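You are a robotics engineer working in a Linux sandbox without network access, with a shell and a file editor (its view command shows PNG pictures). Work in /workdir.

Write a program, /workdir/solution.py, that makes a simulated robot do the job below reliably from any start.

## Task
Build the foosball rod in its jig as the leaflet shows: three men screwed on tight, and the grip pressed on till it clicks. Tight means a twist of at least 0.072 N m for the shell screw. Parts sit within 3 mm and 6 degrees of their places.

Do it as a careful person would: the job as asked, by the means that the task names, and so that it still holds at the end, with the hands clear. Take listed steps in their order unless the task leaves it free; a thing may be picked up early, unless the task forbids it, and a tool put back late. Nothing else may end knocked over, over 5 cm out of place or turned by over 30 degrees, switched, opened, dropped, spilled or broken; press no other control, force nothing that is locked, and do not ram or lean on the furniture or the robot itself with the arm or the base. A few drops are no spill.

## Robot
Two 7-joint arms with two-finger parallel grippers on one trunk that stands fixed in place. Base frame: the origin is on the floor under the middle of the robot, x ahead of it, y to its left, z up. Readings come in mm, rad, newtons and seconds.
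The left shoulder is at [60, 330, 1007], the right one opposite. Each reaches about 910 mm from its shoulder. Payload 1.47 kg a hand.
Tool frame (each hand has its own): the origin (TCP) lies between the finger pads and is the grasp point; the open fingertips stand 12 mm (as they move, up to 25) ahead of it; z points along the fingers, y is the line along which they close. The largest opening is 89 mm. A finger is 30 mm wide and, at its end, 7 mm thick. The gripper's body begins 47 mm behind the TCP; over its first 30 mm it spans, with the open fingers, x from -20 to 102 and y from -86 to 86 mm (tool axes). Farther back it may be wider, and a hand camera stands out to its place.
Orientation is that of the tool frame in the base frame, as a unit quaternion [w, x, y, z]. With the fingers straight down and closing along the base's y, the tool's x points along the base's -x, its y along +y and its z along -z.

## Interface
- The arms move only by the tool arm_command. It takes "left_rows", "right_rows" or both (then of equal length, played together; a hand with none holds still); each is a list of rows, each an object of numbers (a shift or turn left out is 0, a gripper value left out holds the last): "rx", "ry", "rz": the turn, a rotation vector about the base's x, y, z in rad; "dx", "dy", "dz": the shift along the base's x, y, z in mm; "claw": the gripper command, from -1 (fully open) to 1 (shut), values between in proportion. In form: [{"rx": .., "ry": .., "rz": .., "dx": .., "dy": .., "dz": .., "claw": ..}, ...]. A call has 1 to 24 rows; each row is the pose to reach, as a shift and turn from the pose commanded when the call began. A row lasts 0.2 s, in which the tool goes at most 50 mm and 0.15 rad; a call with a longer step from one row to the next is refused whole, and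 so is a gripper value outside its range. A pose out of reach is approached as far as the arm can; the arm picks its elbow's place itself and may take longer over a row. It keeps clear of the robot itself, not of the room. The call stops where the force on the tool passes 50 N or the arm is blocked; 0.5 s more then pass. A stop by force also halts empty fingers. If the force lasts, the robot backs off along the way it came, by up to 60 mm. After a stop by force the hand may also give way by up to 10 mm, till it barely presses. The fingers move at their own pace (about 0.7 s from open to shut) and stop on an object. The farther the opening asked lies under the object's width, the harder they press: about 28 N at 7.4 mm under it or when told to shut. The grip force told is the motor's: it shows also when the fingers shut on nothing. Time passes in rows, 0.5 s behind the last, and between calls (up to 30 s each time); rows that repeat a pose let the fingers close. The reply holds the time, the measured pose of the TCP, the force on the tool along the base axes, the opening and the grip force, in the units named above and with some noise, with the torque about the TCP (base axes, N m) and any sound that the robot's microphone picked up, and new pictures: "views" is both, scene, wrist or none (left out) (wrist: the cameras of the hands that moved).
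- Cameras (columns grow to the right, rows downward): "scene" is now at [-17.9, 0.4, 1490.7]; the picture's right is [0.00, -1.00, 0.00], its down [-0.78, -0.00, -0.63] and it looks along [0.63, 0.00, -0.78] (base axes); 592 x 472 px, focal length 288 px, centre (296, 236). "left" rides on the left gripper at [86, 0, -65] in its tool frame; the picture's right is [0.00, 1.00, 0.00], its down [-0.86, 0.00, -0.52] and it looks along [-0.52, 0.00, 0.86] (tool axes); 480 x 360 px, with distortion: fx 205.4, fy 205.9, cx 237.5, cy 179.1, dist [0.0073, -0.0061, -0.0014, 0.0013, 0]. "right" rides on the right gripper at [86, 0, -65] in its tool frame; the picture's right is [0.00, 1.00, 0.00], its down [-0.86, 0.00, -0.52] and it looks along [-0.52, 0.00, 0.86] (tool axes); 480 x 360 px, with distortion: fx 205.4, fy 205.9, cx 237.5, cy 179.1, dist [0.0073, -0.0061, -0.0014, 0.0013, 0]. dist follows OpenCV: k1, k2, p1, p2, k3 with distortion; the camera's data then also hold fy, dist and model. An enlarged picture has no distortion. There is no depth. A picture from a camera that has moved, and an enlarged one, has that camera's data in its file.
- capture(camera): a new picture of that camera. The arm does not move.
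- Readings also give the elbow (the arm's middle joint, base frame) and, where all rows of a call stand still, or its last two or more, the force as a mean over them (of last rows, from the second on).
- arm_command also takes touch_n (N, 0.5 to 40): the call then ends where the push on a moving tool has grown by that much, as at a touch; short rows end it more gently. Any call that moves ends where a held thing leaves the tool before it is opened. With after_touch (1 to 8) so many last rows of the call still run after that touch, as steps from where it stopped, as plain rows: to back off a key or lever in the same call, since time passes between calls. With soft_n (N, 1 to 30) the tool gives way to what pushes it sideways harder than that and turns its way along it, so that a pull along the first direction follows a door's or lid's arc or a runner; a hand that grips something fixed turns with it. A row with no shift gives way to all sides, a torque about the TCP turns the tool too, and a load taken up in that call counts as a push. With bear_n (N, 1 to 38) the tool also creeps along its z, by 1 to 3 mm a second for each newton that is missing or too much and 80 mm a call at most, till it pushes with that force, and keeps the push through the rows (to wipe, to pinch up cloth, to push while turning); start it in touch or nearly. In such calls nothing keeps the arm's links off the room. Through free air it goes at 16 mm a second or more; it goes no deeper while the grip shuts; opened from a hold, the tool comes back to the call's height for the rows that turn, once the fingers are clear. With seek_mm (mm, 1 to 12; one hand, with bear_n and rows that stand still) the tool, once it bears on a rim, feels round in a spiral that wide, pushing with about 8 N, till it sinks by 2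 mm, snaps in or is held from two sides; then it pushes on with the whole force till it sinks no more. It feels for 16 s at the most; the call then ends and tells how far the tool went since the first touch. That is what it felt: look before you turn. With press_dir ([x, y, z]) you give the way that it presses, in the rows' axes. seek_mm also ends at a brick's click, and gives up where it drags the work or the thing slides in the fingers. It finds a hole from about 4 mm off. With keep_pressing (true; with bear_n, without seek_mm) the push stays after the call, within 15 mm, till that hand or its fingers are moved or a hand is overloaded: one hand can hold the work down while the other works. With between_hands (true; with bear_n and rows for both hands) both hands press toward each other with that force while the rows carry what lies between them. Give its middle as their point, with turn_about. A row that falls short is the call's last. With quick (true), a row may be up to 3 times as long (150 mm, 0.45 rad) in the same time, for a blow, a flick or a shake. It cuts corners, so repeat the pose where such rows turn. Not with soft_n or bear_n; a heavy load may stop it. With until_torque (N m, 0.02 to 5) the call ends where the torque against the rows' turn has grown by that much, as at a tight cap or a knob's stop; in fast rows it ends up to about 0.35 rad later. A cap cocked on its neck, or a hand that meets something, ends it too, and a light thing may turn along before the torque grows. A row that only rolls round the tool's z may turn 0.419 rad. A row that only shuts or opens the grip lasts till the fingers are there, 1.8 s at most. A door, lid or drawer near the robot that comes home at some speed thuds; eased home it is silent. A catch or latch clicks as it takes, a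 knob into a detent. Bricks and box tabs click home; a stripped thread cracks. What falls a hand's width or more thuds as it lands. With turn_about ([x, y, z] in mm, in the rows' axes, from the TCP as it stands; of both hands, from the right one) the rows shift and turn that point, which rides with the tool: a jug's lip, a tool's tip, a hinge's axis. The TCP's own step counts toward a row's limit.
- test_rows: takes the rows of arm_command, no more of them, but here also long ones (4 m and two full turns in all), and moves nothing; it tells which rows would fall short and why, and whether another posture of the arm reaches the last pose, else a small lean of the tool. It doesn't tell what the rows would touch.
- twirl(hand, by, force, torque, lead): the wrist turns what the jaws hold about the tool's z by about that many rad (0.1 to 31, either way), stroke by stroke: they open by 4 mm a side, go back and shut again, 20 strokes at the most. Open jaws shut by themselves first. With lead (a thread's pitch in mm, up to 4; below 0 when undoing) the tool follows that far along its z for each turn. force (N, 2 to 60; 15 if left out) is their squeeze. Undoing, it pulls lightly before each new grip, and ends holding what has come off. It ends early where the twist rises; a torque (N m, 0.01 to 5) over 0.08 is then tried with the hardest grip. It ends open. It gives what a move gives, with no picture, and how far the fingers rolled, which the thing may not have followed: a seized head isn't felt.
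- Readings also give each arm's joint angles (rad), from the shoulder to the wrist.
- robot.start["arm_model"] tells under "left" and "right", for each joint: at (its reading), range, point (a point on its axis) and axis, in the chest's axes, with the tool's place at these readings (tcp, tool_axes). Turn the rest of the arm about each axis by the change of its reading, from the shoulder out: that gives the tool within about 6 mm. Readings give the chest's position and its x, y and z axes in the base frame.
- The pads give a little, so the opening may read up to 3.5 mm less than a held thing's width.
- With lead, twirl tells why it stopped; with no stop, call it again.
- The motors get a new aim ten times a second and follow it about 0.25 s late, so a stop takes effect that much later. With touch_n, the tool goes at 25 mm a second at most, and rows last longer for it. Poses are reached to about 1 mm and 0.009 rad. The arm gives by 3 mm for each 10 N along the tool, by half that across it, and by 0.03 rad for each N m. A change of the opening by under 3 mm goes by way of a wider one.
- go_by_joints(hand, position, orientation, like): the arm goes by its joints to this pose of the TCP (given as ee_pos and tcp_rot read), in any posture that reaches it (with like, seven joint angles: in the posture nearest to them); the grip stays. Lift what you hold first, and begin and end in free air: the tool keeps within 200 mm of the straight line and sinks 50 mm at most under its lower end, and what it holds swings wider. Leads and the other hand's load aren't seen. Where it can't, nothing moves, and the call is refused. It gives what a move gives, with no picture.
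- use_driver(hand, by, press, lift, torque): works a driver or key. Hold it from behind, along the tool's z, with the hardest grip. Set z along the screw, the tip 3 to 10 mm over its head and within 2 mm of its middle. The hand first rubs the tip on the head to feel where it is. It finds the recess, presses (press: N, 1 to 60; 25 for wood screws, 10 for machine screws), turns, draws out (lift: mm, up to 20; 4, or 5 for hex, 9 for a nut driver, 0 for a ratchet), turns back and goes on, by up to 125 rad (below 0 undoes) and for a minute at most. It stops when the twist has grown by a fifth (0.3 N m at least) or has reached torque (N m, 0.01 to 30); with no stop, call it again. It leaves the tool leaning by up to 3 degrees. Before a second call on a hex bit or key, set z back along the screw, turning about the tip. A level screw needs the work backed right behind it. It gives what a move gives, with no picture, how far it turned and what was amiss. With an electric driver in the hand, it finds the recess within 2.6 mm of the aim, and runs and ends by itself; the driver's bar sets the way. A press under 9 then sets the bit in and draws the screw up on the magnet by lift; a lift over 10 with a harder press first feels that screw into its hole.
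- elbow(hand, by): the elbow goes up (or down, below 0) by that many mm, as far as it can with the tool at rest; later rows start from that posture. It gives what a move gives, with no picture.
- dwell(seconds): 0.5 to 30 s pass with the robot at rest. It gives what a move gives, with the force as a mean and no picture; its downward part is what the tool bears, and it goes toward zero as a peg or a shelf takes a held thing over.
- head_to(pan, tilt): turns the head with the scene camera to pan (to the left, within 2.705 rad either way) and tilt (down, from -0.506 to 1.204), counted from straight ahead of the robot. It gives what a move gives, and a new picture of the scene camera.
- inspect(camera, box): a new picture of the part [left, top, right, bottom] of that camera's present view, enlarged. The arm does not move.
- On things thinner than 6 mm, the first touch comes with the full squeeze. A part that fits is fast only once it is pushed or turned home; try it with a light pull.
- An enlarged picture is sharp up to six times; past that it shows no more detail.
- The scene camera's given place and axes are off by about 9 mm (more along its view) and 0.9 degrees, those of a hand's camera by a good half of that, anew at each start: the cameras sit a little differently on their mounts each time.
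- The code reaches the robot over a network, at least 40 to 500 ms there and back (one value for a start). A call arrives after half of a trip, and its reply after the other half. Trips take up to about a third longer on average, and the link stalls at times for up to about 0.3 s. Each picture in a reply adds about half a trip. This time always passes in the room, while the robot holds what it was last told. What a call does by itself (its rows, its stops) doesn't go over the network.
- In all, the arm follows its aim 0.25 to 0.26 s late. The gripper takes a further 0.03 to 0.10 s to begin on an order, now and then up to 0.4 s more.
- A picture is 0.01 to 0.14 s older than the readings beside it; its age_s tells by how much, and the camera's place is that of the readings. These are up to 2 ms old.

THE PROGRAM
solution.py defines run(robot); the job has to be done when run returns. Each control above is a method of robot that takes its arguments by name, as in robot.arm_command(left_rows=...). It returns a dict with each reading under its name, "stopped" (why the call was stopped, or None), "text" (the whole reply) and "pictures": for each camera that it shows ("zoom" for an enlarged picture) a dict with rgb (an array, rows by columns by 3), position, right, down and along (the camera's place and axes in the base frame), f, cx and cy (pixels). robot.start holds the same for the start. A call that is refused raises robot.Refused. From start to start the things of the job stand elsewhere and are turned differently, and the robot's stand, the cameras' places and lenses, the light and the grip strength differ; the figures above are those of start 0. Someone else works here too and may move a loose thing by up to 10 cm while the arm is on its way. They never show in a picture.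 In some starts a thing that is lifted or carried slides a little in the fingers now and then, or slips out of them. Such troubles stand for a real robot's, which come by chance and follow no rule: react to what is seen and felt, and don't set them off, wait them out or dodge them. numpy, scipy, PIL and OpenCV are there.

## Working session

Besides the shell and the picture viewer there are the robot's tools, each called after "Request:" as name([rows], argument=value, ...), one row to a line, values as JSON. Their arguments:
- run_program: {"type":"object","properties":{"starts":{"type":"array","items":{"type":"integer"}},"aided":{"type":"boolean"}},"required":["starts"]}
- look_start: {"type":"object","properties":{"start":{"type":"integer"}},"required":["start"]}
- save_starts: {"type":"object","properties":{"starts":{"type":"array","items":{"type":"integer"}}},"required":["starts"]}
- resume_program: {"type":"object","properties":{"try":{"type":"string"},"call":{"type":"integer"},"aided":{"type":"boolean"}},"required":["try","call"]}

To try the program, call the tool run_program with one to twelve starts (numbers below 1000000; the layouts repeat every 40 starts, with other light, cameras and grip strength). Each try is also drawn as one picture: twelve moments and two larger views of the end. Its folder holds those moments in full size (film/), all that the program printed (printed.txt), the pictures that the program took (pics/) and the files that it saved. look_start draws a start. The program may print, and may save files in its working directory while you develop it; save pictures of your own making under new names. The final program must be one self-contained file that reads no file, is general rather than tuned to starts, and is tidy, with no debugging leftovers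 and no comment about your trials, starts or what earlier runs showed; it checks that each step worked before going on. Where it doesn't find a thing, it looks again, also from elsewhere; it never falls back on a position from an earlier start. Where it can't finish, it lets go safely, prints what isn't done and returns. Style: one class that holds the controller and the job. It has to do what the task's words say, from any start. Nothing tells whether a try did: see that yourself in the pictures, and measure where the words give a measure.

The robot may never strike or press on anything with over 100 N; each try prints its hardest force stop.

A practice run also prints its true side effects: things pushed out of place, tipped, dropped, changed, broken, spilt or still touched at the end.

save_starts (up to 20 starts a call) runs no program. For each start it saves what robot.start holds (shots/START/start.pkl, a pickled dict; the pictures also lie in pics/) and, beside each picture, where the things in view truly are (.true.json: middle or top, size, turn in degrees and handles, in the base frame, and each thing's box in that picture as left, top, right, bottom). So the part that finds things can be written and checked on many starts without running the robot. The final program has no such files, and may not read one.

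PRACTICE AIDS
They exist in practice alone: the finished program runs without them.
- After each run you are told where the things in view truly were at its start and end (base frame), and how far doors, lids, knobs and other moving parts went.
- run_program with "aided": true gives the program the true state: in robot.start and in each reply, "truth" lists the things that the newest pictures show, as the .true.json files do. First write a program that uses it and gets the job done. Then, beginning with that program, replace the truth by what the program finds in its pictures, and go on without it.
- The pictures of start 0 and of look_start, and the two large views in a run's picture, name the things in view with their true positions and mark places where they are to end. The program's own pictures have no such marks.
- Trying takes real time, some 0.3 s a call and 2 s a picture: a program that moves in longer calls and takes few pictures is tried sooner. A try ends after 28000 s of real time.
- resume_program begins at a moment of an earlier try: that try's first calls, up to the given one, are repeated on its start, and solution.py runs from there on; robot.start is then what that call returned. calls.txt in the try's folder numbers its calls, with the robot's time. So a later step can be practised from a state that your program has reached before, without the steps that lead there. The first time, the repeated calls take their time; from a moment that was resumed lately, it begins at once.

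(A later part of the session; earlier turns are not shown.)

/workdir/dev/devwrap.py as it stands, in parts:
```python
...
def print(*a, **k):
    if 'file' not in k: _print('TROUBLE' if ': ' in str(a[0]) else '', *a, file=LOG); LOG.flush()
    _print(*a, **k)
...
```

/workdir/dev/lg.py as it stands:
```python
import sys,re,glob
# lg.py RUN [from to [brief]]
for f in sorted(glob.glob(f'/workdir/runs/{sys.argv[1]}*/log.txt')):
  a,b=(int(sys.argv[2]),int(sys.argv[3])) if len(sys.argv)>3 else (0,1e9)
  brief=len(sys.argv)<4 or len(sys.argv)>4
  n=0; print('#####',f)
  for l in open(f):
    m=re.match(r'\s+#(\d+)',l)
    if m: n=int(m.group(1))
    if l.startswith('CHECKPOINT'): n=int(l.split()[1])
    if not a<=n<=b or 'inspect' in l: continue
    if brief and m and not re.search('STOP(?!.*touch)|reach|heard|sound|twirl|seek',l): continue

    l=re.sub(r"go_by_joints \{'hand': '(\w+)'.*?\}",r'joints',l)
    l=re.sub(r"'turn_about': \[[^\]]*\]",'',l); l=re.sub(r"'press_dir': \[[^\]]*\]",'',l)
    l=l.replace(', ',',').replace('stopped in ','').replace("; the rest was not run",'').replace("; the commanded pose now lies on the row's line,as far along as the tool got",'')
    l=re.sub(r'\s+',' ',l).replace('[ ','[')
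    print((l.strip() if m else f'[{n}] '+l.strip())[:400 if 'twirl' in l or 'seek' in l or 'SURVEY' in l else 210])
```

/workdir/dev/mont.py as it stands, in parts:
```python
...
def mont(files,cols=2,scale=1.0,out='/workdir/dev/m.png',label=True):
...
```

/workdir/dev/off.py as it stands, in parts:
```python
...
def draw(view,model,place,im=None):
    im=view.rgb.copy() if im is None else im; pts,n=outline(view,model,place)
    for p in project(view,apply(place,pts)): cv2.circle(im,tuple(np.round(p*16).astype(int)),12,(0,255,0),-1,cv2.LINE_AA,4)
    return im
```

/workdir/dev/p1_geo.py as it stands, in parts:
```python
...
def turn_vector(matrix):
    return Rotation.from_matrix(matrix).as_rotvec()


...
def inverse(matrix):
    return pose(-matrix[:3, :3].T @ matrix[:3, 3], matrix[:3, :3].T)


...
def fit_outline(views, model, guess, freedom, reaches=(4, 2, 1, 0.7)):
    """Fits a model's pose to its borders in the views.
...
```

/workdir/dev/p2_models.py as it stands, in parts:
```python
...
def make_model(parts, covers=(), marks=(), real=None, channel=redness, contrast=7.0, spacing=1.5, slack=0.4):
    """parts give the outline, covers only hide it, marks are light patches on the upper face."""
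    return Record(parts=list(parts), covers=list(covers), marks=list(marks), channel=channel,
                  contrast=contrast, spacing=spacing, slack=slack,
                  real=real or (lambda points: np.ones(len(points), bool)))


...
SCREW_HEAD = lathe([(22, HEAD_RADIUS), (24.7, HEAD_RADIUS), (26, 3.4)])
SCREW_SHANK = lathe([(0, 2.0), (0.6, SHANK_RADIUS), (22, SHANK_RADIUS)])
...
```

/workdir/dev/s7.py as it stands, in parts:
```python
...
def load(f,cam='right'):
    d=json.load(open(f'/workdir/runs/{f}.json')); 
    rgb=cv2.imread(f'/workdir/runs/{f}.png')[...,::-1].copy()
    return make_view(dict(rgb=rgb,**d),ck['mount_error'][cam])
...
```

```bash
cd /workdir; python3 dev/lg.py 028_start2 301 364 | cut -c1-230; python3 dev/lg.py 026 0 1000 | grep -v dwell | cut -c1-200 | head -70
```

```text
##### /workdir/runs/028_start2/log.txt
#301 t397 rx3 [640.3,60.2,837.6] F[0.0,0.4,0.0] T[0.01,0.0,-0.01] w0.0 g22.6
[301] HEIGHT 0.02
[301] CHECKPOINT 301 == inserting the middle screw (real 545 s)
[301] PICK screw right 0.1 at [-191. 84. -1.] to [-19. 0. 17.]
#302 t400 rx2 [635.7,55.1,869.4] F[0.1,0.2,0.0] T[0.02,0.03,0.03] w0.0 g22.5
#303 t402 joints rx0 [452.5,-46.2,870.3] F[0.0,-0.2,0.4] T[0.04,-0.02,0.0] w0.0 g22.6
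#304 t404 rx3 [452.9,-45.7,833.4] F[0.4,0.3,-0.9] T[0.01,-0.01,-0.05] w22.9 g0.1
[305] FIT screw 0.83 moved [-0.03 0.29 -0.2 ] [0 0 0] in jig [-190.5 84.3 -18. ]
#306 t405 rx2 [451.8,-44.9,800.5] F[0.6,0.6,-0.6] T[-0.01,0.02,0.0] w22.9 g0.1
#307 t406 {'touch_n': 4} rx4 [452.1,-45.8,784.9] F[0.3,-0.1,0.0] T[-0.03,0.01,0.02] w22.9 g0.2
#308 t407 rx2 [452.3,-45.7,783.9] F[-0.6,0.1,-0.2] T[-0.03,0.05,-0.03] w22.9 g0.0
#309 t408 rx2 [451.2,-45.6,782.9] F[0.0,0.4,-0.1] T[0.01,0.03,0.0] w22.9 g0.0
#310 t409 rx2 [453.3,-45.5,783.9] F[0.3,0.8,0.4] T[-0.03,0.01,-0.01] w22.9 g0.2
#311 t410 rx2 [453.1,-45.5,783.9] F[-0.2,0.5,-0.1] T[-0.03,-0.03,0.0] w22.9 g0.1
#312 t411 rx2 [452.1,-45.5,783.0] F[0.3,-0.7,-0.2] T[-0.01,0.02,0.01] w22.9 g0.1
#313 t412 rx1 [452.2,-45.5,783.0] F[0.2,-0.3,0.5] T[0.01,0.02,-0.01] w8.9 g28.0
#314 t414 rx3 [451.4,-45.3,807.5] F[0.2,0.2,-0.2] T[0.0,-0.01,0.02] w8.9 g27.0
#315 t415 rx2 [451.7,-46.4,838.3] F[0.3,0.5,0.4] T[-0.01,0.01,0.01] w8.9 g27.9
#316 t416 rx6 [625.6,-129.5,837.2] F[-0.4,-1.0,0.5] T[0.01,-0.04,-0.03] w8.9 g27.9 q[0.35,0.57,-0.01,1.64,0.0,0.93,-0.19]
#317 t418 rx2 [623.5,-129.5,834.3] F[0.3,-0.1,0.1] T[0.01,-0.01,0.0] w8.9 g28.0
[318] FIT screw 0.67 moved [-1.2 0.31 -0.52] [0 103 55] in jig [-19.2 0.5 32.1]
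[319] FIT front 0.87 moved [0.01 1.04 0. ] [0 0 0] in jig [0. 1. 13.1]
#320 t419 rx2 [618.8,-131.3,829.7] F[0.4,-0.3,-0.2] T[0.0,-0.02,-0.03] w8.9 g28.4
#321 t422 {'touch_n': 2.5} rx11 [619.0,-130.0,813.6] F[1.0,0.7,0.5] T[0.02,-0.03,0.01] w8.9 g27.8 q[0.34,0.52,0.0,1.83,0.02,0.67,-0.2]
[321] SLID short -1.75 [-18.71 2.39 11.77]
#322 t423 rx1 [618.9,-130.1,813.5] F[0.2,-0.2,0.6] T[-0.02,-0.01,0.0] w16.9 g0.0
#323 t424 rx5 [617.5,-130.4,858.2] F[-0.3,0.2,0.6] T[-0.01,0.03,-0.02] w16.9 g0.1
[323] CHECKPOINT 323 == running down the middle screw (real 583 s)
#324 t426 rx3 [623.5,-131.0,844.1] F[0.3,-0.4,-0.3] T[0.04,0.03,-0.02] w29.7 g0.1
[325] FIT front 0.85 moved [-0.62 0.83 -0.01] [0 0 0] in jig [-0.6 0.8 13.1]
#326 t427 rx4 [624.1,-129.5,824.2] F[0.0,0.3,-0.2] T[0.0,-0.02,0.01] w16.7 g0.1
#327 t430 {'touch_n': 3} rx13 [624.0,-128.0,809.3] F[-0.1,-0.1,-0.6] T[0.0,0.04,0.01] w16.7 g0.1 q[0.37,0.61,-0.03,1.66,0.02,0.87,-0.01] STOP:row 11 (right hand): touch
#328 t431 rx3 [624.9,-128.2,839.4] F[0.1,-0.1,0.1] T[0.01,0.01,-0.01] w16.7 g0.0
[328] HEIGHT 0.47
#329 t432 rx3 [623.3,-128.1,823.8] F[0.8,-0.3,0.0] T[-0.01,-0.01,-0.01] w16.7 g0.1
#330 t434 rx3 [623.2,-129.3,815.8] F[0.6,0.7,0.5] T[0.02,0.0,-0.03] w16.7 g0.1
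#331 t435 rx2 [623.6,-129.2,814.9] F[0.5,0.8,-0.1] T[0.0,-0.03,0.01] w16.7 g0.0
#332 t436 rx2 [623.6,-129.2,814.9] F[0.1,0.1,-0.3] T[-0.02,-0.02,0.01] w16.7 g0.0
#333 t437 rx2 [623.6,-129.2,814.9] F[-0.6,0.2,0.3] T[0.0,-0.01,-0.01] w16.7 g0.1
#334 t438 rx2 [623.6,-129.2,814.9] F[0.2,-0.9,-0.5] T[0.02,0.0,-0.01] w16.7 g0.1
#335 t439 rx2 [622.5,-128.2,813.8] F[0.2,-1.0,-0.5] T[0.03,-0.01,0.01] w16.7 g0.1
#336 t440 rx2 [622.5,-129.3,813.8] F[0.1,0.8,-0.6] T[-0.02,-0.01,-0.01] w16.7 g0.1
#337 t441 rx2 [623.5,-129.4,815.0] F[-0.7,-0.9,-0.5] T[0.02,0.01,-0.01] w16.7 g0.1
#338 t442 rx2 [623.6,-127.9,813.6] F[0.1,-0.3,0.8] T[-0.01,-0.01,0.01] w16.7 g0.1
#339 t443 rx2 [622.1,-129.3,814.7] F[0.1,0.0,0.3] T[0.03,-0.01,0.02] w16.7 g0.0
#340 t444 rx2 [624.0,-129.2,814.6] F[-0.4,0.0,0.6] T[0.01,-0.01,0.0] w16.7 g0.1
#341 t504 twirl {'hand': 'right','by': 30,'lead': 0.6} rx0 [623.8,-129.8,812.7] F[0.3,0.7,-0.4] T[0.01,0.0,0.01] w16.0 g0.1 fingers rolled: 18.85 | strokes: 7
#342 t506 rx4 [623.5,-130.6,827.5] F[-0.5,0.6,-0.3] T[0.02,-0.03,0.0] w16.0 g0.0
#343 t511 rx22 [624.9,-128.6,829.6] F[-0.4,0.3,0.5] T[0.05,0.0,0.01] w16.0 g0.1 q[0.34,0.58,0.0,1.64,-0.01,0.92,0.38]
#344 t512 rx3 [624.5,-128.7,829.7] F[-0.3,-0.1,-0.3] T[0.0,-0.01,-0.02] w16.0 g0.0
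#345 t513 rx4 [623.3,-128.9,826.0] F[-0.3,-0.4,0.4] T[-0.02,0.01,0.0] w0.0 g22.8
#346 t515 {'touch_n': 3} rx13 [622.4,-128.2,815.2] F[0.3,0.7,-0.1] T[-0.01,-0.01,0.02] w0.0 g22.8 q[0.28,0.6,0.07,1.66,-0.06,0.88,0.04] STOP:row 7 (right hand): touch
#347 t516 rx3 [622.5,-128.2,844.6] F[0.2,0.4,0.7] T[0.0,0.0,0.05] w0.0 g23.0
[347] HEIGHT 5.85
#348 t518 rx3 [624.4,-128.9,825.5] F[0.4,0.0,-0.5] T[-0.03,0.0,-0.01] w16.8 g0.1
#349 t519 rx4 [623.5,-127.8,811.7] F[-0.4,0.5,0.0] T[0.01,-0.01,-0.03] w16.8 g0.0
#350 t520 rx2 [623.7,-129.1,810.5] F[0.5,-0.6,0.0] T[-0.04,0.0,0.04] w16.8 g0.0
#351 t521 rx2 [623.8,-129.1,810.6] F[-0.4,-0.4,0.0] T[-0.02,-0.02,0.0] w16.8 g0.1
#352 t522 rx2 [622.5,-129.0,810.6] F[0.0,0.6,0.1] T[0.0,-0.01,0.0] w16.8 g0.1
#353 t523 rx2 [623.8,-129.0,810.4] F[-0.3,0.5,-0.2] T[0.01,-0.01,-0.01] w16.8 g0.1
#354 t524 rx2 [623.7,-128.0,810.6] F[0.8,0.4,-0.4] T[0.0,-0.01,-0.01] w16.8 g0.0
#355 t525 rx2 [622.8,-129.1,811.6] F[-0.1,-0.4,-0.4] T[-0.02,-0.02,0.01] w16.8 g0.1
#356 t526 rx2 [624.0,-129.1,810.3] F[-0.7,0.7,0.0] T[-0.02,0.0,0.02] w16.8 g0.0
#357 t527 rx2 [622.7,-129.0,810.5] F[0.1,-0.3,0.0] T[-0.01,0.02,-0.01] w16.8 g0.1
#358 t528 rx2 [623.8,-129.0,810.4] F[-0.3,-0.6,0.1] T[-0.03,0.02,0.0] w16.8 g0.0
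#359 t567 twirl {'hand': 'right','by': 12,'lead': 0.01} rx0 [623.3,-130.6,809.5] F[-0.7,0.7,-0.4] T[0.0,0.0,0.0] w15.7 g0.0 fingers rolled: 12.008 | strokes: 5
#360 t568 rx4 [624.1,-129.7,824.9] F[-0.5,-0.4,0.7] T[0.03,-0.01,0.0] w15.7 g0.0
#361 t573 rx20 [622.6,-130.1,828.8] F[0.0,0.4,0.1] T[-0.01,-0.04,-0.01] w15.7 g0.1 q[0.27,0.58,0.09,1.65,-0.06,0.92,0.04]
#362 t574 rx4 [622.7,-128.2,825.9] F[-0.3,0.0,-0.3] T[-0.01,0.01,0.01] w0.0 g22.6
#363 t577 {'touch_n': 3} rx13 [623.5,-127.9,813.5] F[-0.1,0.3,-0.1] T[-0.01,0.0,-0.06] w0.0 g22.2 q[0.27,0.61,0.09,1.66,-0.07,0.89,0.04] STOP:row 9 (right hand): touch
#364 t578 rx3 [623.2,-127.2,844.1] F[-0.2,0.8,-0.2] T[-0.02,-0.02,0.01] w0.0 g22.7
[364] HEIGHT 4.18
[364] CHECKPOINT 364 == tightening the middle screw (real 800 s)
[364] PICK driver right 1.1 at [-160. -113. -2.] to [-162. -75. -5.]
##### /workdir/runs/026_start2/log.txt
#367 t701 {'touch_n': 6} rx11 [643.3,-600.8,783.3] F[-0.5,-0.6,-1.1] T[-0.01,-0.02,0.0] w31.1 g27.8 q[-0.3,0.81,-0.18,1.41,0.16,0.93,1.04]
#368 t703 {'touch_n': 12} rx6 [643.0,-595.1,783.3] F[0.0,0.3,-0.2] T[-0.01,0.02,-0.03] w31.1 g27.9 q[-0.3,0.8,-0.18,1.43,0.16,0.93,1.05]
[368] mouth [0.16 -394.83 12.71] {'stopped': None,'time': 703.1,'chest position': [-0.1,0.0,1007.2],'chest axes': [[1.0,0.0,0.0],[0.0,1.0,0.0],[0.0,0.0,1.0]],'head pan,tilt': [0.0,0.85]}
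#369 t705 {'touch_n': 12} rx6 [643.4,-590.8,783.5] F[-0.7,-2.8,0.1] T[-0.04,-0.02,0.0] w31.1 g27.9 q[-0.29,0.79,-0.18,1.44,0.16,0.92,1.06]
[369] mouth [0.58 -390.58 12.61] {'stopped': None,'time': 705.0,'chest position': [-0.1,-0.1,1007.2],'chest axes': [[1.0,0.0,0.0],[0.0,1.0,0.0001],[0.0,-0.0001,1.0]],'head pan,tilt': [0.0,0.85]}
#370 t707 {'touch_n': 12} rx6 [642.8,-589.7,784.3] F[-0.3,-8.8,-1.9] T[-0.19,0.0,0.21] w31.1 g27.3 q[-0.28,0.79,-0.18,1.44,0.16,0.93,1.07] heard: snap
[370] mouth [-0.11 -389.5 13.3 ] {'stopped': None,'time': 706.8,'chest position': [-0.1,-0.2,1007.2],'chest axes': [[1.0,0.0,0.0],[0.0,1.0,0.0002],[0.0,-0.0002,1.0]],'head pan,tilt': [0.0,0.85],'heard
#371 t709 {'touch_n': 12} rx6 [641.2,-590.0,785.1] F[2.3,-17.1,-2.2] T[-0.11,0.01,0.32] w31.1 g28.1 q[-0.28,0.78,-0.19,1.45,0.16,0.92,1.07]
[371] mouth [-1.53 -389.85 13.8 ] {'stopped': None,'time': 708.6,'chest position': [0.0,-0.4,1007.2],'chest axes': [[1.0,0.0,-0.0001],[0.0,1.0,0.0004],[0.0001,-0.0004,1.0]],'head pan,tilt': [0.0,0.85]
#372 t710 {'touch_n': 12} rx6 [640.7,-589.5,785.4] F[2.6,-22.2,-1.4] T[-0.13,-0.06,0.32] w31.7 g28.3 q[-0.27,0.78,-0.19,1.46,0.16,0.92,1.08]
[372] mouth [-1.61 -389.41 13.81] {'stopped': None,'time': 710.4,'chest position': [0.0,-0.5,1007.2],'chest axes': [[1.0,0.0,-0.0001],[0.0,1.0,0.0005],[0.0001,-0.0005,1.0]],'head pan,tilt': [0.0,0.85]
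#373 t712 {'touch_n': 12} rx6 [640.0,-589.3,787.4] F[2.9,-28.3,-2.0] T[-0.3,0.01,0.37] w31.7 g27.8 q[-0.26,0.77,-0.2,1.48,0.15,0.9,1.09]
[373] mouth [-1.98 -389.38 15.01] {'stopped': None,'time': 712.2,'chest position': [0.1,-0.6,1006.9],'chest axes': [[1.0,0.0,-0.0001],[0.0,1.0,0.0007],[0.0001,-0.0007,1.0]],'head pan,tilt': [0.0,0.85]
[373] time: 712.2
[373] left_ee_pos: [300.1,559.3,1060.1]
[373] left_tcp_rot: [0.001,0.706,0.708,-0.001]
[373] left_contact_force: [-0.7,-0.2,0.3]
[373] left_ft_torque: [0.02,0.0,0.03]
[373] left_gripper_width: 0.0
[373] left_grasp_force: 22.3
[373] left_joint angles: [-0.745,-0.499,-0.014,2.243,-0.005,1.4,0.815]
[373] left_elbow: [-8.8,269.1,1287.6]
[373] right_ee_pos: [640.0,-589.3,787.4]
[373] right_tcp_rot: [-0.008,-0.702,0.713,-0.007]
[373] right_contact_force: [2.9,-28.3,-2.0]
[373] right_ft_torque: [-0.3,0.01,0.37]
[373] right_gripper_width: 31.7
[373] right_grasp_force: 27.8
[373] right_joint angles: [-0.262,0.766,-0.199,1.477,0.15,0.904,1.087]
[373] right_elbow: [288.5,-402.4,1181.3]
[373] right joints allow a turn about the tool's z of: [2.269,-4.712]
[373] chest position: [0.1,-0.6,1006.9]
[373] chest axes: [[1.0,0.0,-0.0001],[0.0,1.0,0.0007],[0.0001,-0.0007,1.0]]
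[373] head pan,tilt: [0.0,0.85]
[374] [('ball rod',[642.0,-129.0,772.0],-179.0,90),('rod grip',[640.0,-574.0,774.0],-126.0,90)]
#376 t716 {'touch_n': 10} rx6 [640.9,-581.1,785.7] F[0.9,-2.0,-2.1] T[-0.01,-0.01,0.02] w31.7 g28.1 q[-0.25,0.76,-0.2,1.49,0.14,0.89,1.1] STOP:row 6 (right hand): touch
[376] mouth [-1.35 -381.23 13.01]
[377] [('ball rod',[642.0,-130.0,771.0],-180.0,90),('rod grip',[641.0,-575.0,772.0],-151.0,90)]
#378 t717 rx3 [641.0,-582.5,785.3] F[1.0,1.4,-1.0] T[-0.04,-0.04,0.02] w31.7 g27.6
[378] mouth [-1.25 -382.63 12.61]
[379] [('ball rod',[643.0,-131.0,771.0],-180.0,90),('rod grip',[641.0,-576.0,771.0],-160.0,90)]
#380 t719 {'touch_n': 6} rx8 [640.9,-592.1,786.0] F[0.4,1.2,-2.2] T[-0.07,0.01,0.02] w31.7 g27.8 q[-0.26,0.78,-0.2,1.46,0.15,0.91,1.08]
[380] mouth [-1.36 -392.23 13.31]
[381] [('ball rod',[643.0,-140.0,771.0],-179.0,90),('rod grip',[641.0,-585.0,772.0],-152.0,90)]
#382 t720 rx1 [641.2,-592.2,787.2] F[-0.2,0.4,0.0] T[0.0,0.02,-0.03] w38.9 g0.2
#383 t722 rx5 [640.6,-591.8,830.8] F[-0.7,0.9,-0.2] T[0.0,0.03,-0.02] w38.9 g0.1
[384] [('ball rod',[643.0,-141.0,771.0],180.0,90),('rod grip',[641.0,-586.0,771.0],178.0,90)]
#385 t0 capture {'camera': 'right'}
```

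```bash
cd /workdir; grep -h "FIT screw" -B1 runs/028_start2/log.txt runs/028_start4/log.txt | grep -o "#[0-9]* t\|FIT screw.*" | paste - - | cut -c1-120; cat dev/mont.py; cat dev/off.py
```

```text
#305 t	FIT screw 0.83 moved [-0.03  0.29 -0.2 ] [0 0 0] in jig [-190.5   84.3  -18. ]
#318 t	FIT screw 0.67 moved [-1.2   0.31 -0.52] [  0 103  55] in jig [-19.2   0.5  32.1]
#742 t	FIT screw 1.00 moved [0.03 1.13 1.02] [0 0 0] in jig [ 84.9 -10.8 -18. ]
#753 t	FIT screw 0.48 moved [-1.18 -0.32 -1.45] [ 0 96 24] in jig [-15.7 189.   31.1]
#767 t	FIT screw 0.98 moved [0.03 0.93 1.2 ] [0 0 0] in jig [ 83.7 -10.7 -18. ]
#777 t	FIT screw 0.67 moved [-0.51  0.25  0.19] [  0 147  29] in jig [-20.  190.3  32.8]
#792 t	FIT screw 0.57 moved [-0.03 -0.14  0.2 ] [0 0 0] in jig [-181.5  115.8  -18. ]
#800 t	FIT screw 0.80 moved [-0.03  0.32 -0.38] [0 0 0] in jig [-180.9  116.3  -18. ]
#810 t	FIT screw 0.55 moved [-1.37  0.15 -0.95] [ 0 78 76] in jig [-16.8 188.9  33. ]
#823 t	FIT screw 0.19 moved [0.   1.33 2.42] [0 0 0] in jig [-118.4  433.   -18. ]
#298 t	FIT screw 0.53 moved [-0.    0.44 -0.13] [0 0 0] in jig [-195.2  138.9  -18. ]
#306 t	FIT screw 0.59 moved [-0.01  0.19  0.16] [0 0 0] in jig [-208.   387.1  -18. ]
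#314 t	FIT screw 0.80 moved [ 0.02 -0.28  1.69] [0 0 0] in jig [ 78.8 235.  -18. ]
#325 t	FIT screw 0.42 moved [-0.79  0.19  0.06] [  0 168  60] in jig [-19.2  -0.1  31.8]
#339 t	FIT screw 0.97 moved [ 0.02 -0.27  1.69] [0 0 0] in jig [ 77.4 235.  -18. ]
#351 t	FIT screw 0.40 moved [-0.4  -0.36 -0.07] [  0 168  12] in jig [-18.8  -0.7  31.6]
#365 t	FIT screw 0.59 moved [-0.02  0.23 -0.18] [0 0 0] in jig [-194.8  138.3  -18. ]
import sys,numpy as np
from PIL import Image, ImageDraw
def mont(files,cols=2,scale=1.0,out='/workdir/dev/m.png',label=True):
    ims=[Image.open(f).convert('RGB') for f in files]
    w=max(i.width for i in ims); h=max(i.height for i in ims)
    w=int(w*scale);h=int(h*scale)
    rows=(len(ims)+cols-1)//cols
    M=Image.new('RGB',(w*cols,h*rows))
    for k,(i,f) in enumerate(zip(ims,files)):
        i=i.resize((int(i.width*scale),int(i.height*scale)),Image.LANCZOS)
        if label: ImageDraw.Draw(i).text((3,3),'/'.join(f.split('/')[-3:]).replace('/pics',''),fill=(255,255,0))
        M.paste(i,((k%cols)*w,(k//cols)*h))
    M.save(out)
if __name__=='__main__':
    mont(sys.argv[3:],int(sys.argv[1]),float(sys.argv[2]))
import pickle,sys,json,time,glob
exec(open('/workdir/dev/p1_geo.py').read()); exec(open('/workdir/dev/p2_models.py').read())
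import geo
def truth(i): return json.load(open(f'/workdir/shots/{i%40}/pics/000_scene.true.json'))['things']
def true_jig(i):
    r=[t['centre'] for t in truth(i) if 'spare' in t['name']][0]; return flat((r[0]-121,r[1],758),0)
def data(i):
    d=pickle.load(open(glob.glob(f'/workdir/runs/*_start{i}/views.pkl')[-1],'rb')); return d['jig'],d['views']
def draw(view,model,place,im=None):
    im=view.rgb.copy() if im is None else im; pts,n=outline(view,model,place)
    for p in project(view,apply(place,pts)): cv2.circle(im,tuple(np.round(p*16).astype(int)),12,(0,255,0),-1,cv2.LINE_AA,4)
    return im
```

```bash
cd /workdir; python3 dev/mont.py 4 0.75 runs/028_start4/fit_0298.jpg runs/028_start4/fit_0306.jpg runs/028_start4/fit_0314.jpg runs/028_start4/fit_0325.jpg runs/028_start4/fit_0351.jpg runs/028_start2/fit_0305.jpg runs/028_start2/fit_0318.jpg runs/028_start2/fit_0742.jpg runs/028_start2/fit_0753.jpg runs/028_start2/fit_0777.jpg runs/028_start2/fit_0319.jpg runs/028_start2/fit_0325.jpg
```

```text
(no output)
```

View /workdir/dev/m.png

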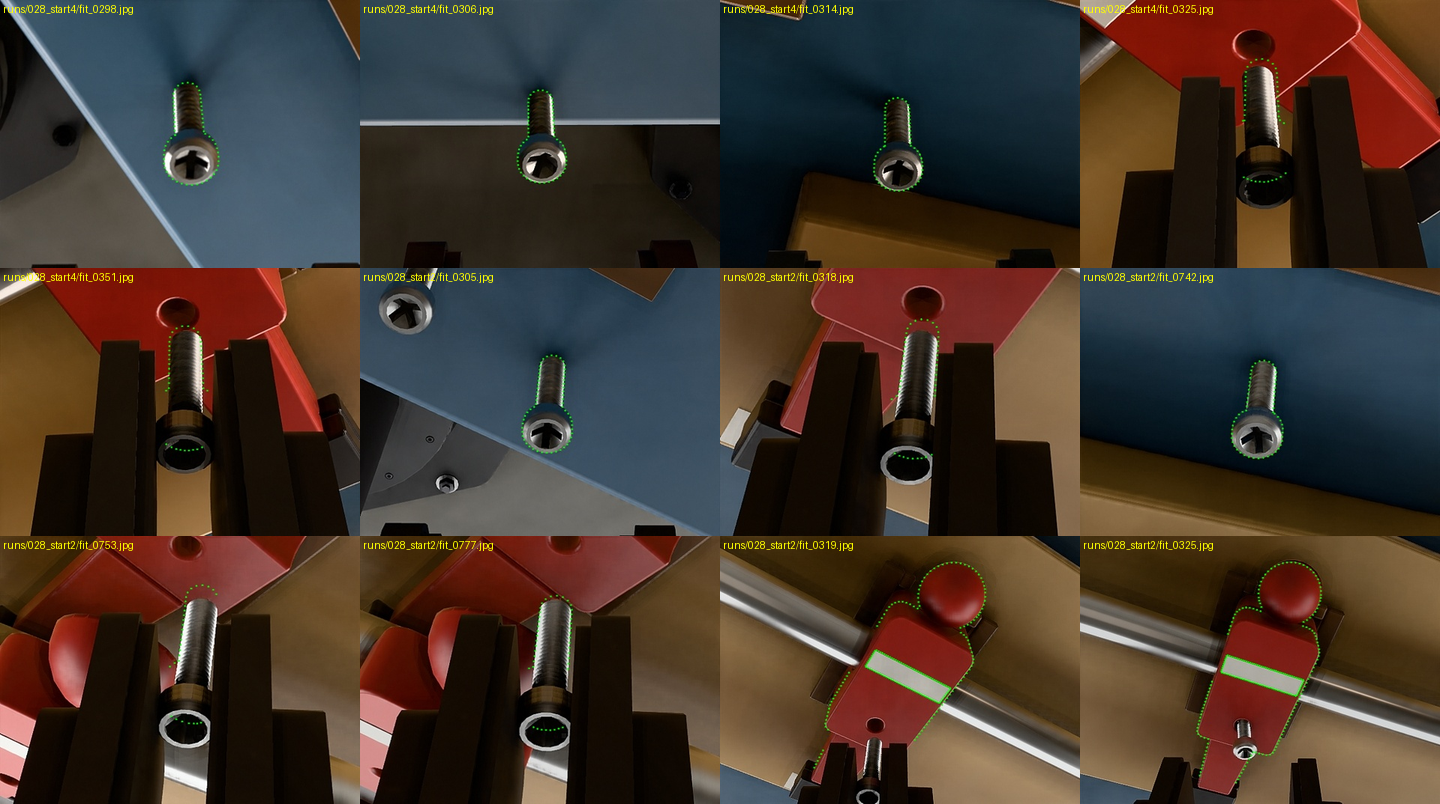

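```bash
cd /workdir/dev; cat > s11.py <<'E'
from off import *
import types
np.set_printoptions(suppress=True,precision=2,linewidth=200)
def colours2(rgb): return 60*np.log(rgb.astype(np.float32)+12)
fs=[f for f in sorted(glob.glob('/workdir/runs/028_start*/fit_*.pkl')) if pickle.load(open(f,'rb'))[1]=='screw']
out=[]
for f in fs:
    view,kind,guess,place,jig=pickle.load(open(f,'rb'))
    inhand=guess[2,3]>jig[2,3]
    fr=(1.0,0.4,1.0,0.001,0.06,0.06) if inhand else (0.3,6,6,.001,.001,.001)
    s=f[-22:-4]+(' H ' if inhand else ' T ')
    for k,(ch,c) in enumerate(((colours_of,8),(colours2,10))):
        m=make_model([SCREW_HEAD,SCREW_SHANK],channel=ch,contrast=c,spacing=0.8)
        p,sh=fit_outline([view],m,guess,fr,(2,1,.7) if inhand else (8,4,2,1,.7))
        d=inverse(guess)@p
        s+=f' | {sh:.2f} {d[:3,3]} {np.round(turn_vector(d[:3,:3])*1000).astype(int)}'
    print(s)
    im=draw(view,m,p); cv2.imwrite(f'/tmp/s_{len(out)}.png',im[...,::-1]); out.append(f'/tmp/s_{len(out)}.png')
import mont; mont.mont(out,5,0.62)
E
python3 s11.py
```

```text
28_start2/fit_0305 T  | 0.88 [-0.02  0.38 -0.4 ] [0 0 0] | 0.88 [-0.02  0.38 -0.39] [0 0 0]
28_start2/fit_0318 H  | 0.98 [0.28 0.04 0.24] [ 0 49 12] | 0.95 [0.23 0.02 0.27] [ 0 43 13]
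28_start2/fit_0742 T  | 1.00 [0.02 1.14 1.01] [0 0 0] | 1.00 [0.02 1.14 1.02] [0 0 0]
28_start2/fit_0753 H  | 1.00 [ 0.14 -0.54 -0.03] [ 0 48 25] | 1.00 [ 0.14 -0.54 -0.02] [ 0 48 25]
28_start2/fit_0767 T  | 0.97 [0.02 0.93 1.2 ] [0 0 0] | 0.98 [0.02 0.93 1.2 ] [0 0 0]
28_start2/fit_0777 H  | 0.98 [-0.11  0.26  0.29] [ 0 41  7] | 0.98 [-0.11  0.26  0.29] [ 0 41  7]
28_start2/fit_0792 T  | 0.72 [-0.03 -0.34 -0.23] [0 0 0] | 0.72 [-0.03 -0.39 -0.34] [0 0 0]
28_start2/fit_0800 T  | 0.90 [-0.02  0.45 -0.53] [0 0 0] | 0.90 [-0.02  0.45 -0.54] [0 0 0]
28_start2/fit_0810 H  | 0.93 [ 0.51 -0.26 -0.21] [ 0 22 15] | 0.90 [ 0.5  -0.26 -0.21] [ 0 22 15]
28_start2/fit_0823 T  | 0.19 [0.   1.32 2.42] [0 0 0] | 0.19 [0.   1.3  2.41] [0 0 0]
28_start4/fit_0298 T  | 0.93 [-0.01  0.46 -0.15] [0 0 0] | 0.92 [-0.01  0.46 -0.15] [0 0 0]
28_start4/fit_0306 T  | 0.91 [-0.01  0.19  0.16] [0 0 0] | 0.91 [-0.01  0.19  0.16] [0 0 0]
28_start4/fit_0314 T  | 0.92 [-0.01 -0.31  1.73] [0 0 0] | 0.93 [-0.01 -0.3   1.71] [0 0 0]
28_start4/fit_0325 H  | 0.96 [-0.41  0.51  0.88] [ 0 39 -9] | 0.96 [-0.41  0.5   0.88] [ 0 39 -9]
28_start4/fit_0339 T  | 0.98 [ 0.   -0.31  1.71] [0 0 0] | 0.98 [ 0.   -0.31  1.71] [0 0 0]
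28_start4/fit_0351 H  | 0.94 [-0.1  -0.52  0.2 ] [ 0 38 26] | 0.96 [-0.13 -0.51  0.19] [ 0 38 25]
28_start4/fit_0365 T  | 0.88 [-0.02  0.29 -0.19] [0 0 0] | 0.83 [-0.02  0.29 -0.19] [0 0 0]
```

View /workdir/dev/m.png

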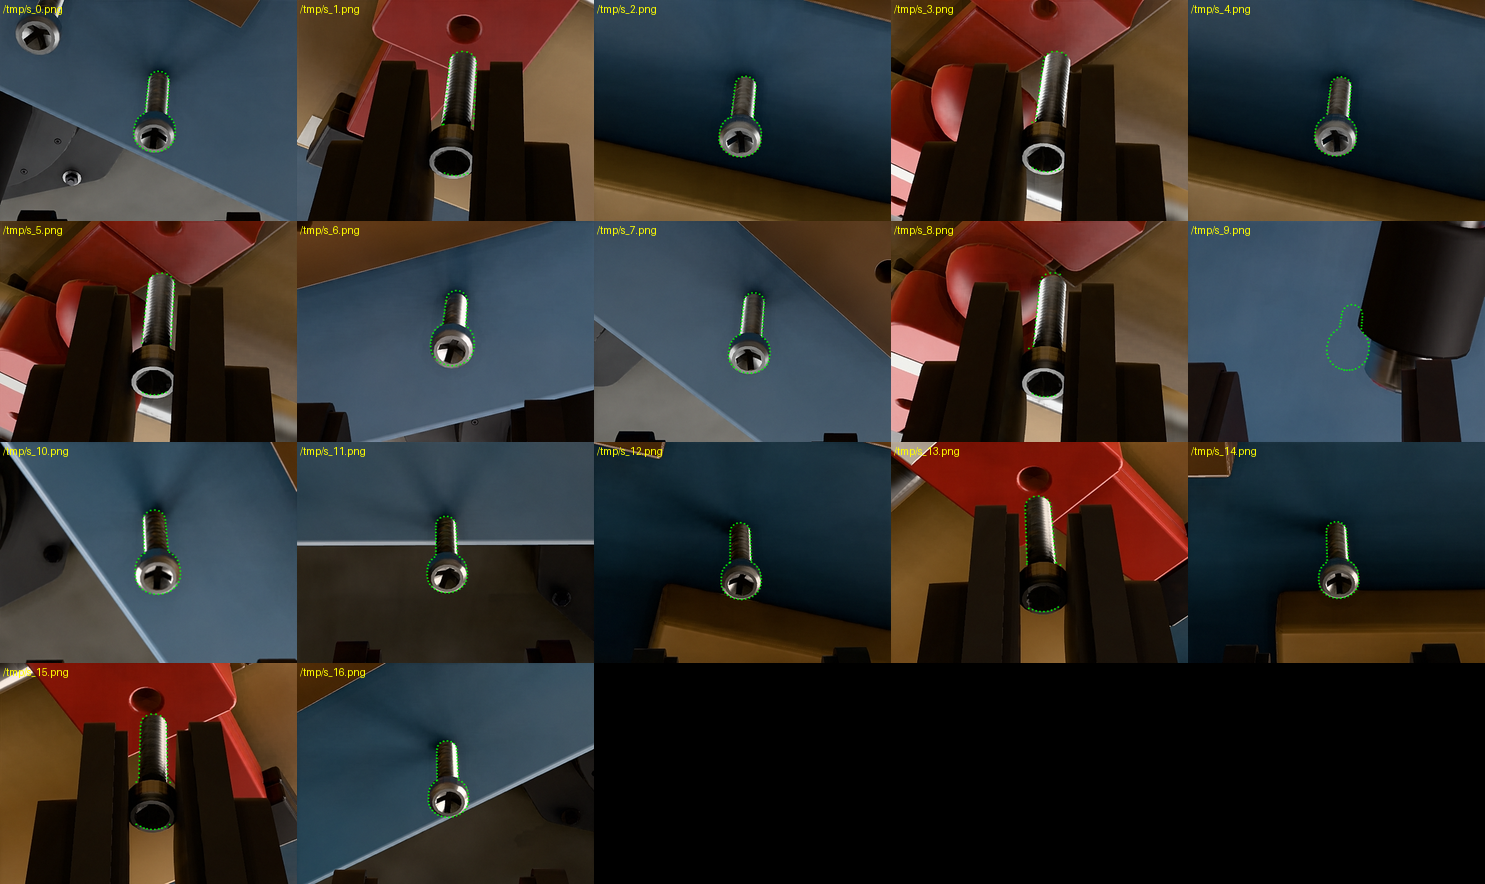

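```bash
cd /workdir; grep -H "twirl" runs/0*/log.txt runs/0*/printed.txt | sed 's/runs\///' | sed -E 's/ q\[[^]]*\]//' | cut -c1-420 | head -30
```

```text
013_start2/log.txt:   #305 t454 twirl {'hand': 'right', 'by': 20, 'lead': 0.8, 'torque': 0.1} rx0 [622.5, 60.0, 811.2] F[-0.5, 0.4, 0.0] T[-0.02, 0.03, 0.0] w14.7 g0.1  fingers rolled: 18.5 | strokes: 7
013_start2/log.txt:CHECKPOINT 306 twirled
014_start2/log.txt:   #317 t524 twirl {'hand': 'right', 'by': 20, 'lead': 0.01, 'torque': 0.1} rx0 [624.1, 59.9, 809.0] F[0.4, 0.1, 1.6] T[0.01, 0.01, 0.02] w14.8 g0.1 STOP:the twist at the wrist rose to the torque asked for fingers rolled: 8.255 | strokes: 7
014_start2/log.txt:CHECKPOINT 318 twirled
015_start2/log.txt:   #325 t564 twirl {'hand': 'right', 'by': 8, 'lead': 0.01, 'torque': 0.1} rx0 [623.4, 59.6, 810.2] F[-0.2, 0.3, 0.4] T[0.01, -0.02, 0.0] w14.7 g0.1  fingers rolled: 7.994 | strokes: 4
015_start2/log.txt:   #328 t602 twirl {'hand': 'right', 'by': 8, 'lead': 0.01, 'torque': 0.1} rx0 [624.0, 60.1, 809.4] F[0.6, 0.7, -0.1] T[0.03, 0.03, 0.0] w14.7 g0.0  fingers rolled: 7.994 | strokes: 5
015_start2/log.txt:   #331 t641 twirl {'hand': 'right', 'by': 8, 'lead': 0.01, 'torque': 0.15} rx0 [623.6, 60.2, 809.4] F[0.1, 0.4, 0.8] T[0.0, -0.04, 0.01] w14.7 g0.0  fingers rolled: 7.994 | strokes: 4
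015_start2/log.txt:   #334 t669 twirl {'hand': 'right', 'by': 8, 'lead': 0.01, 'torque': 0.25} rx0 [624.8, 59.5, 809.5] F[0.5, -0.4, -1.0] T[-0.03, -0.02, 0.01] w14.7 g0.0  fingers rolled: 7.994 | strokes: 4
016_start2/log.txt:   #440 t816 twirl {'hand': 'right', 'by': 3, 'lead': 0.01, 'torque': 0.1, 'force': 60} rx0 [624.5, 60.2, 812.3] F[-0.1, 0.1, -0.4] T[0.01, 0.0, 0.0] w14.6 g0.1 STOP:the twist at the wrist rose to the torque asked for fingers rolled: 2.182 | strokes: 3
016_start2/log.txt:   #442 t819 twirl {'hand': 'right', 'by': 3, 'lead': 0.01, 'torque': 0.15, 'force': 60} rx0 [624.5, 60.2, 812.3] F[0.2, 0.1, 0.1] T[-0.04, -0.03, 0.0] w0.1 g22.7 STOP:the grip shut on nothing fingers rolled: 0.0 | strokes: 0
028_start2/log.txt:   #341 t504 twirl {'hand': 'right', 'by': 30, 'lead': 0.6} rx0 [623.8, -129.8, 812.7] F[0.3, 0.7, -0.4] T[0.01, 0.0, 0.01] w16.0 g0.1  fingers rolled: 18.85 | strokes: 7
028_start2/log.txt:   #359 t567 twirl {'hand': 'right', 'by': 12, 'lead': 0.01} rx0 [623.3, -130.6, 809.5] F[-0.7, 0.7, -0.4] T[0.0, 0.0, 0.0] w15.7 g0.0  fingers rolled: 12.008 | strokes: 5
```

```bash
cd /workdir; python3 dev/mont.py 4 0.78 runs/028_start2/fit_{0379,0432,0480,0505,0536,0559,0588,0640}.jpg
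```

```text
(no output)
```

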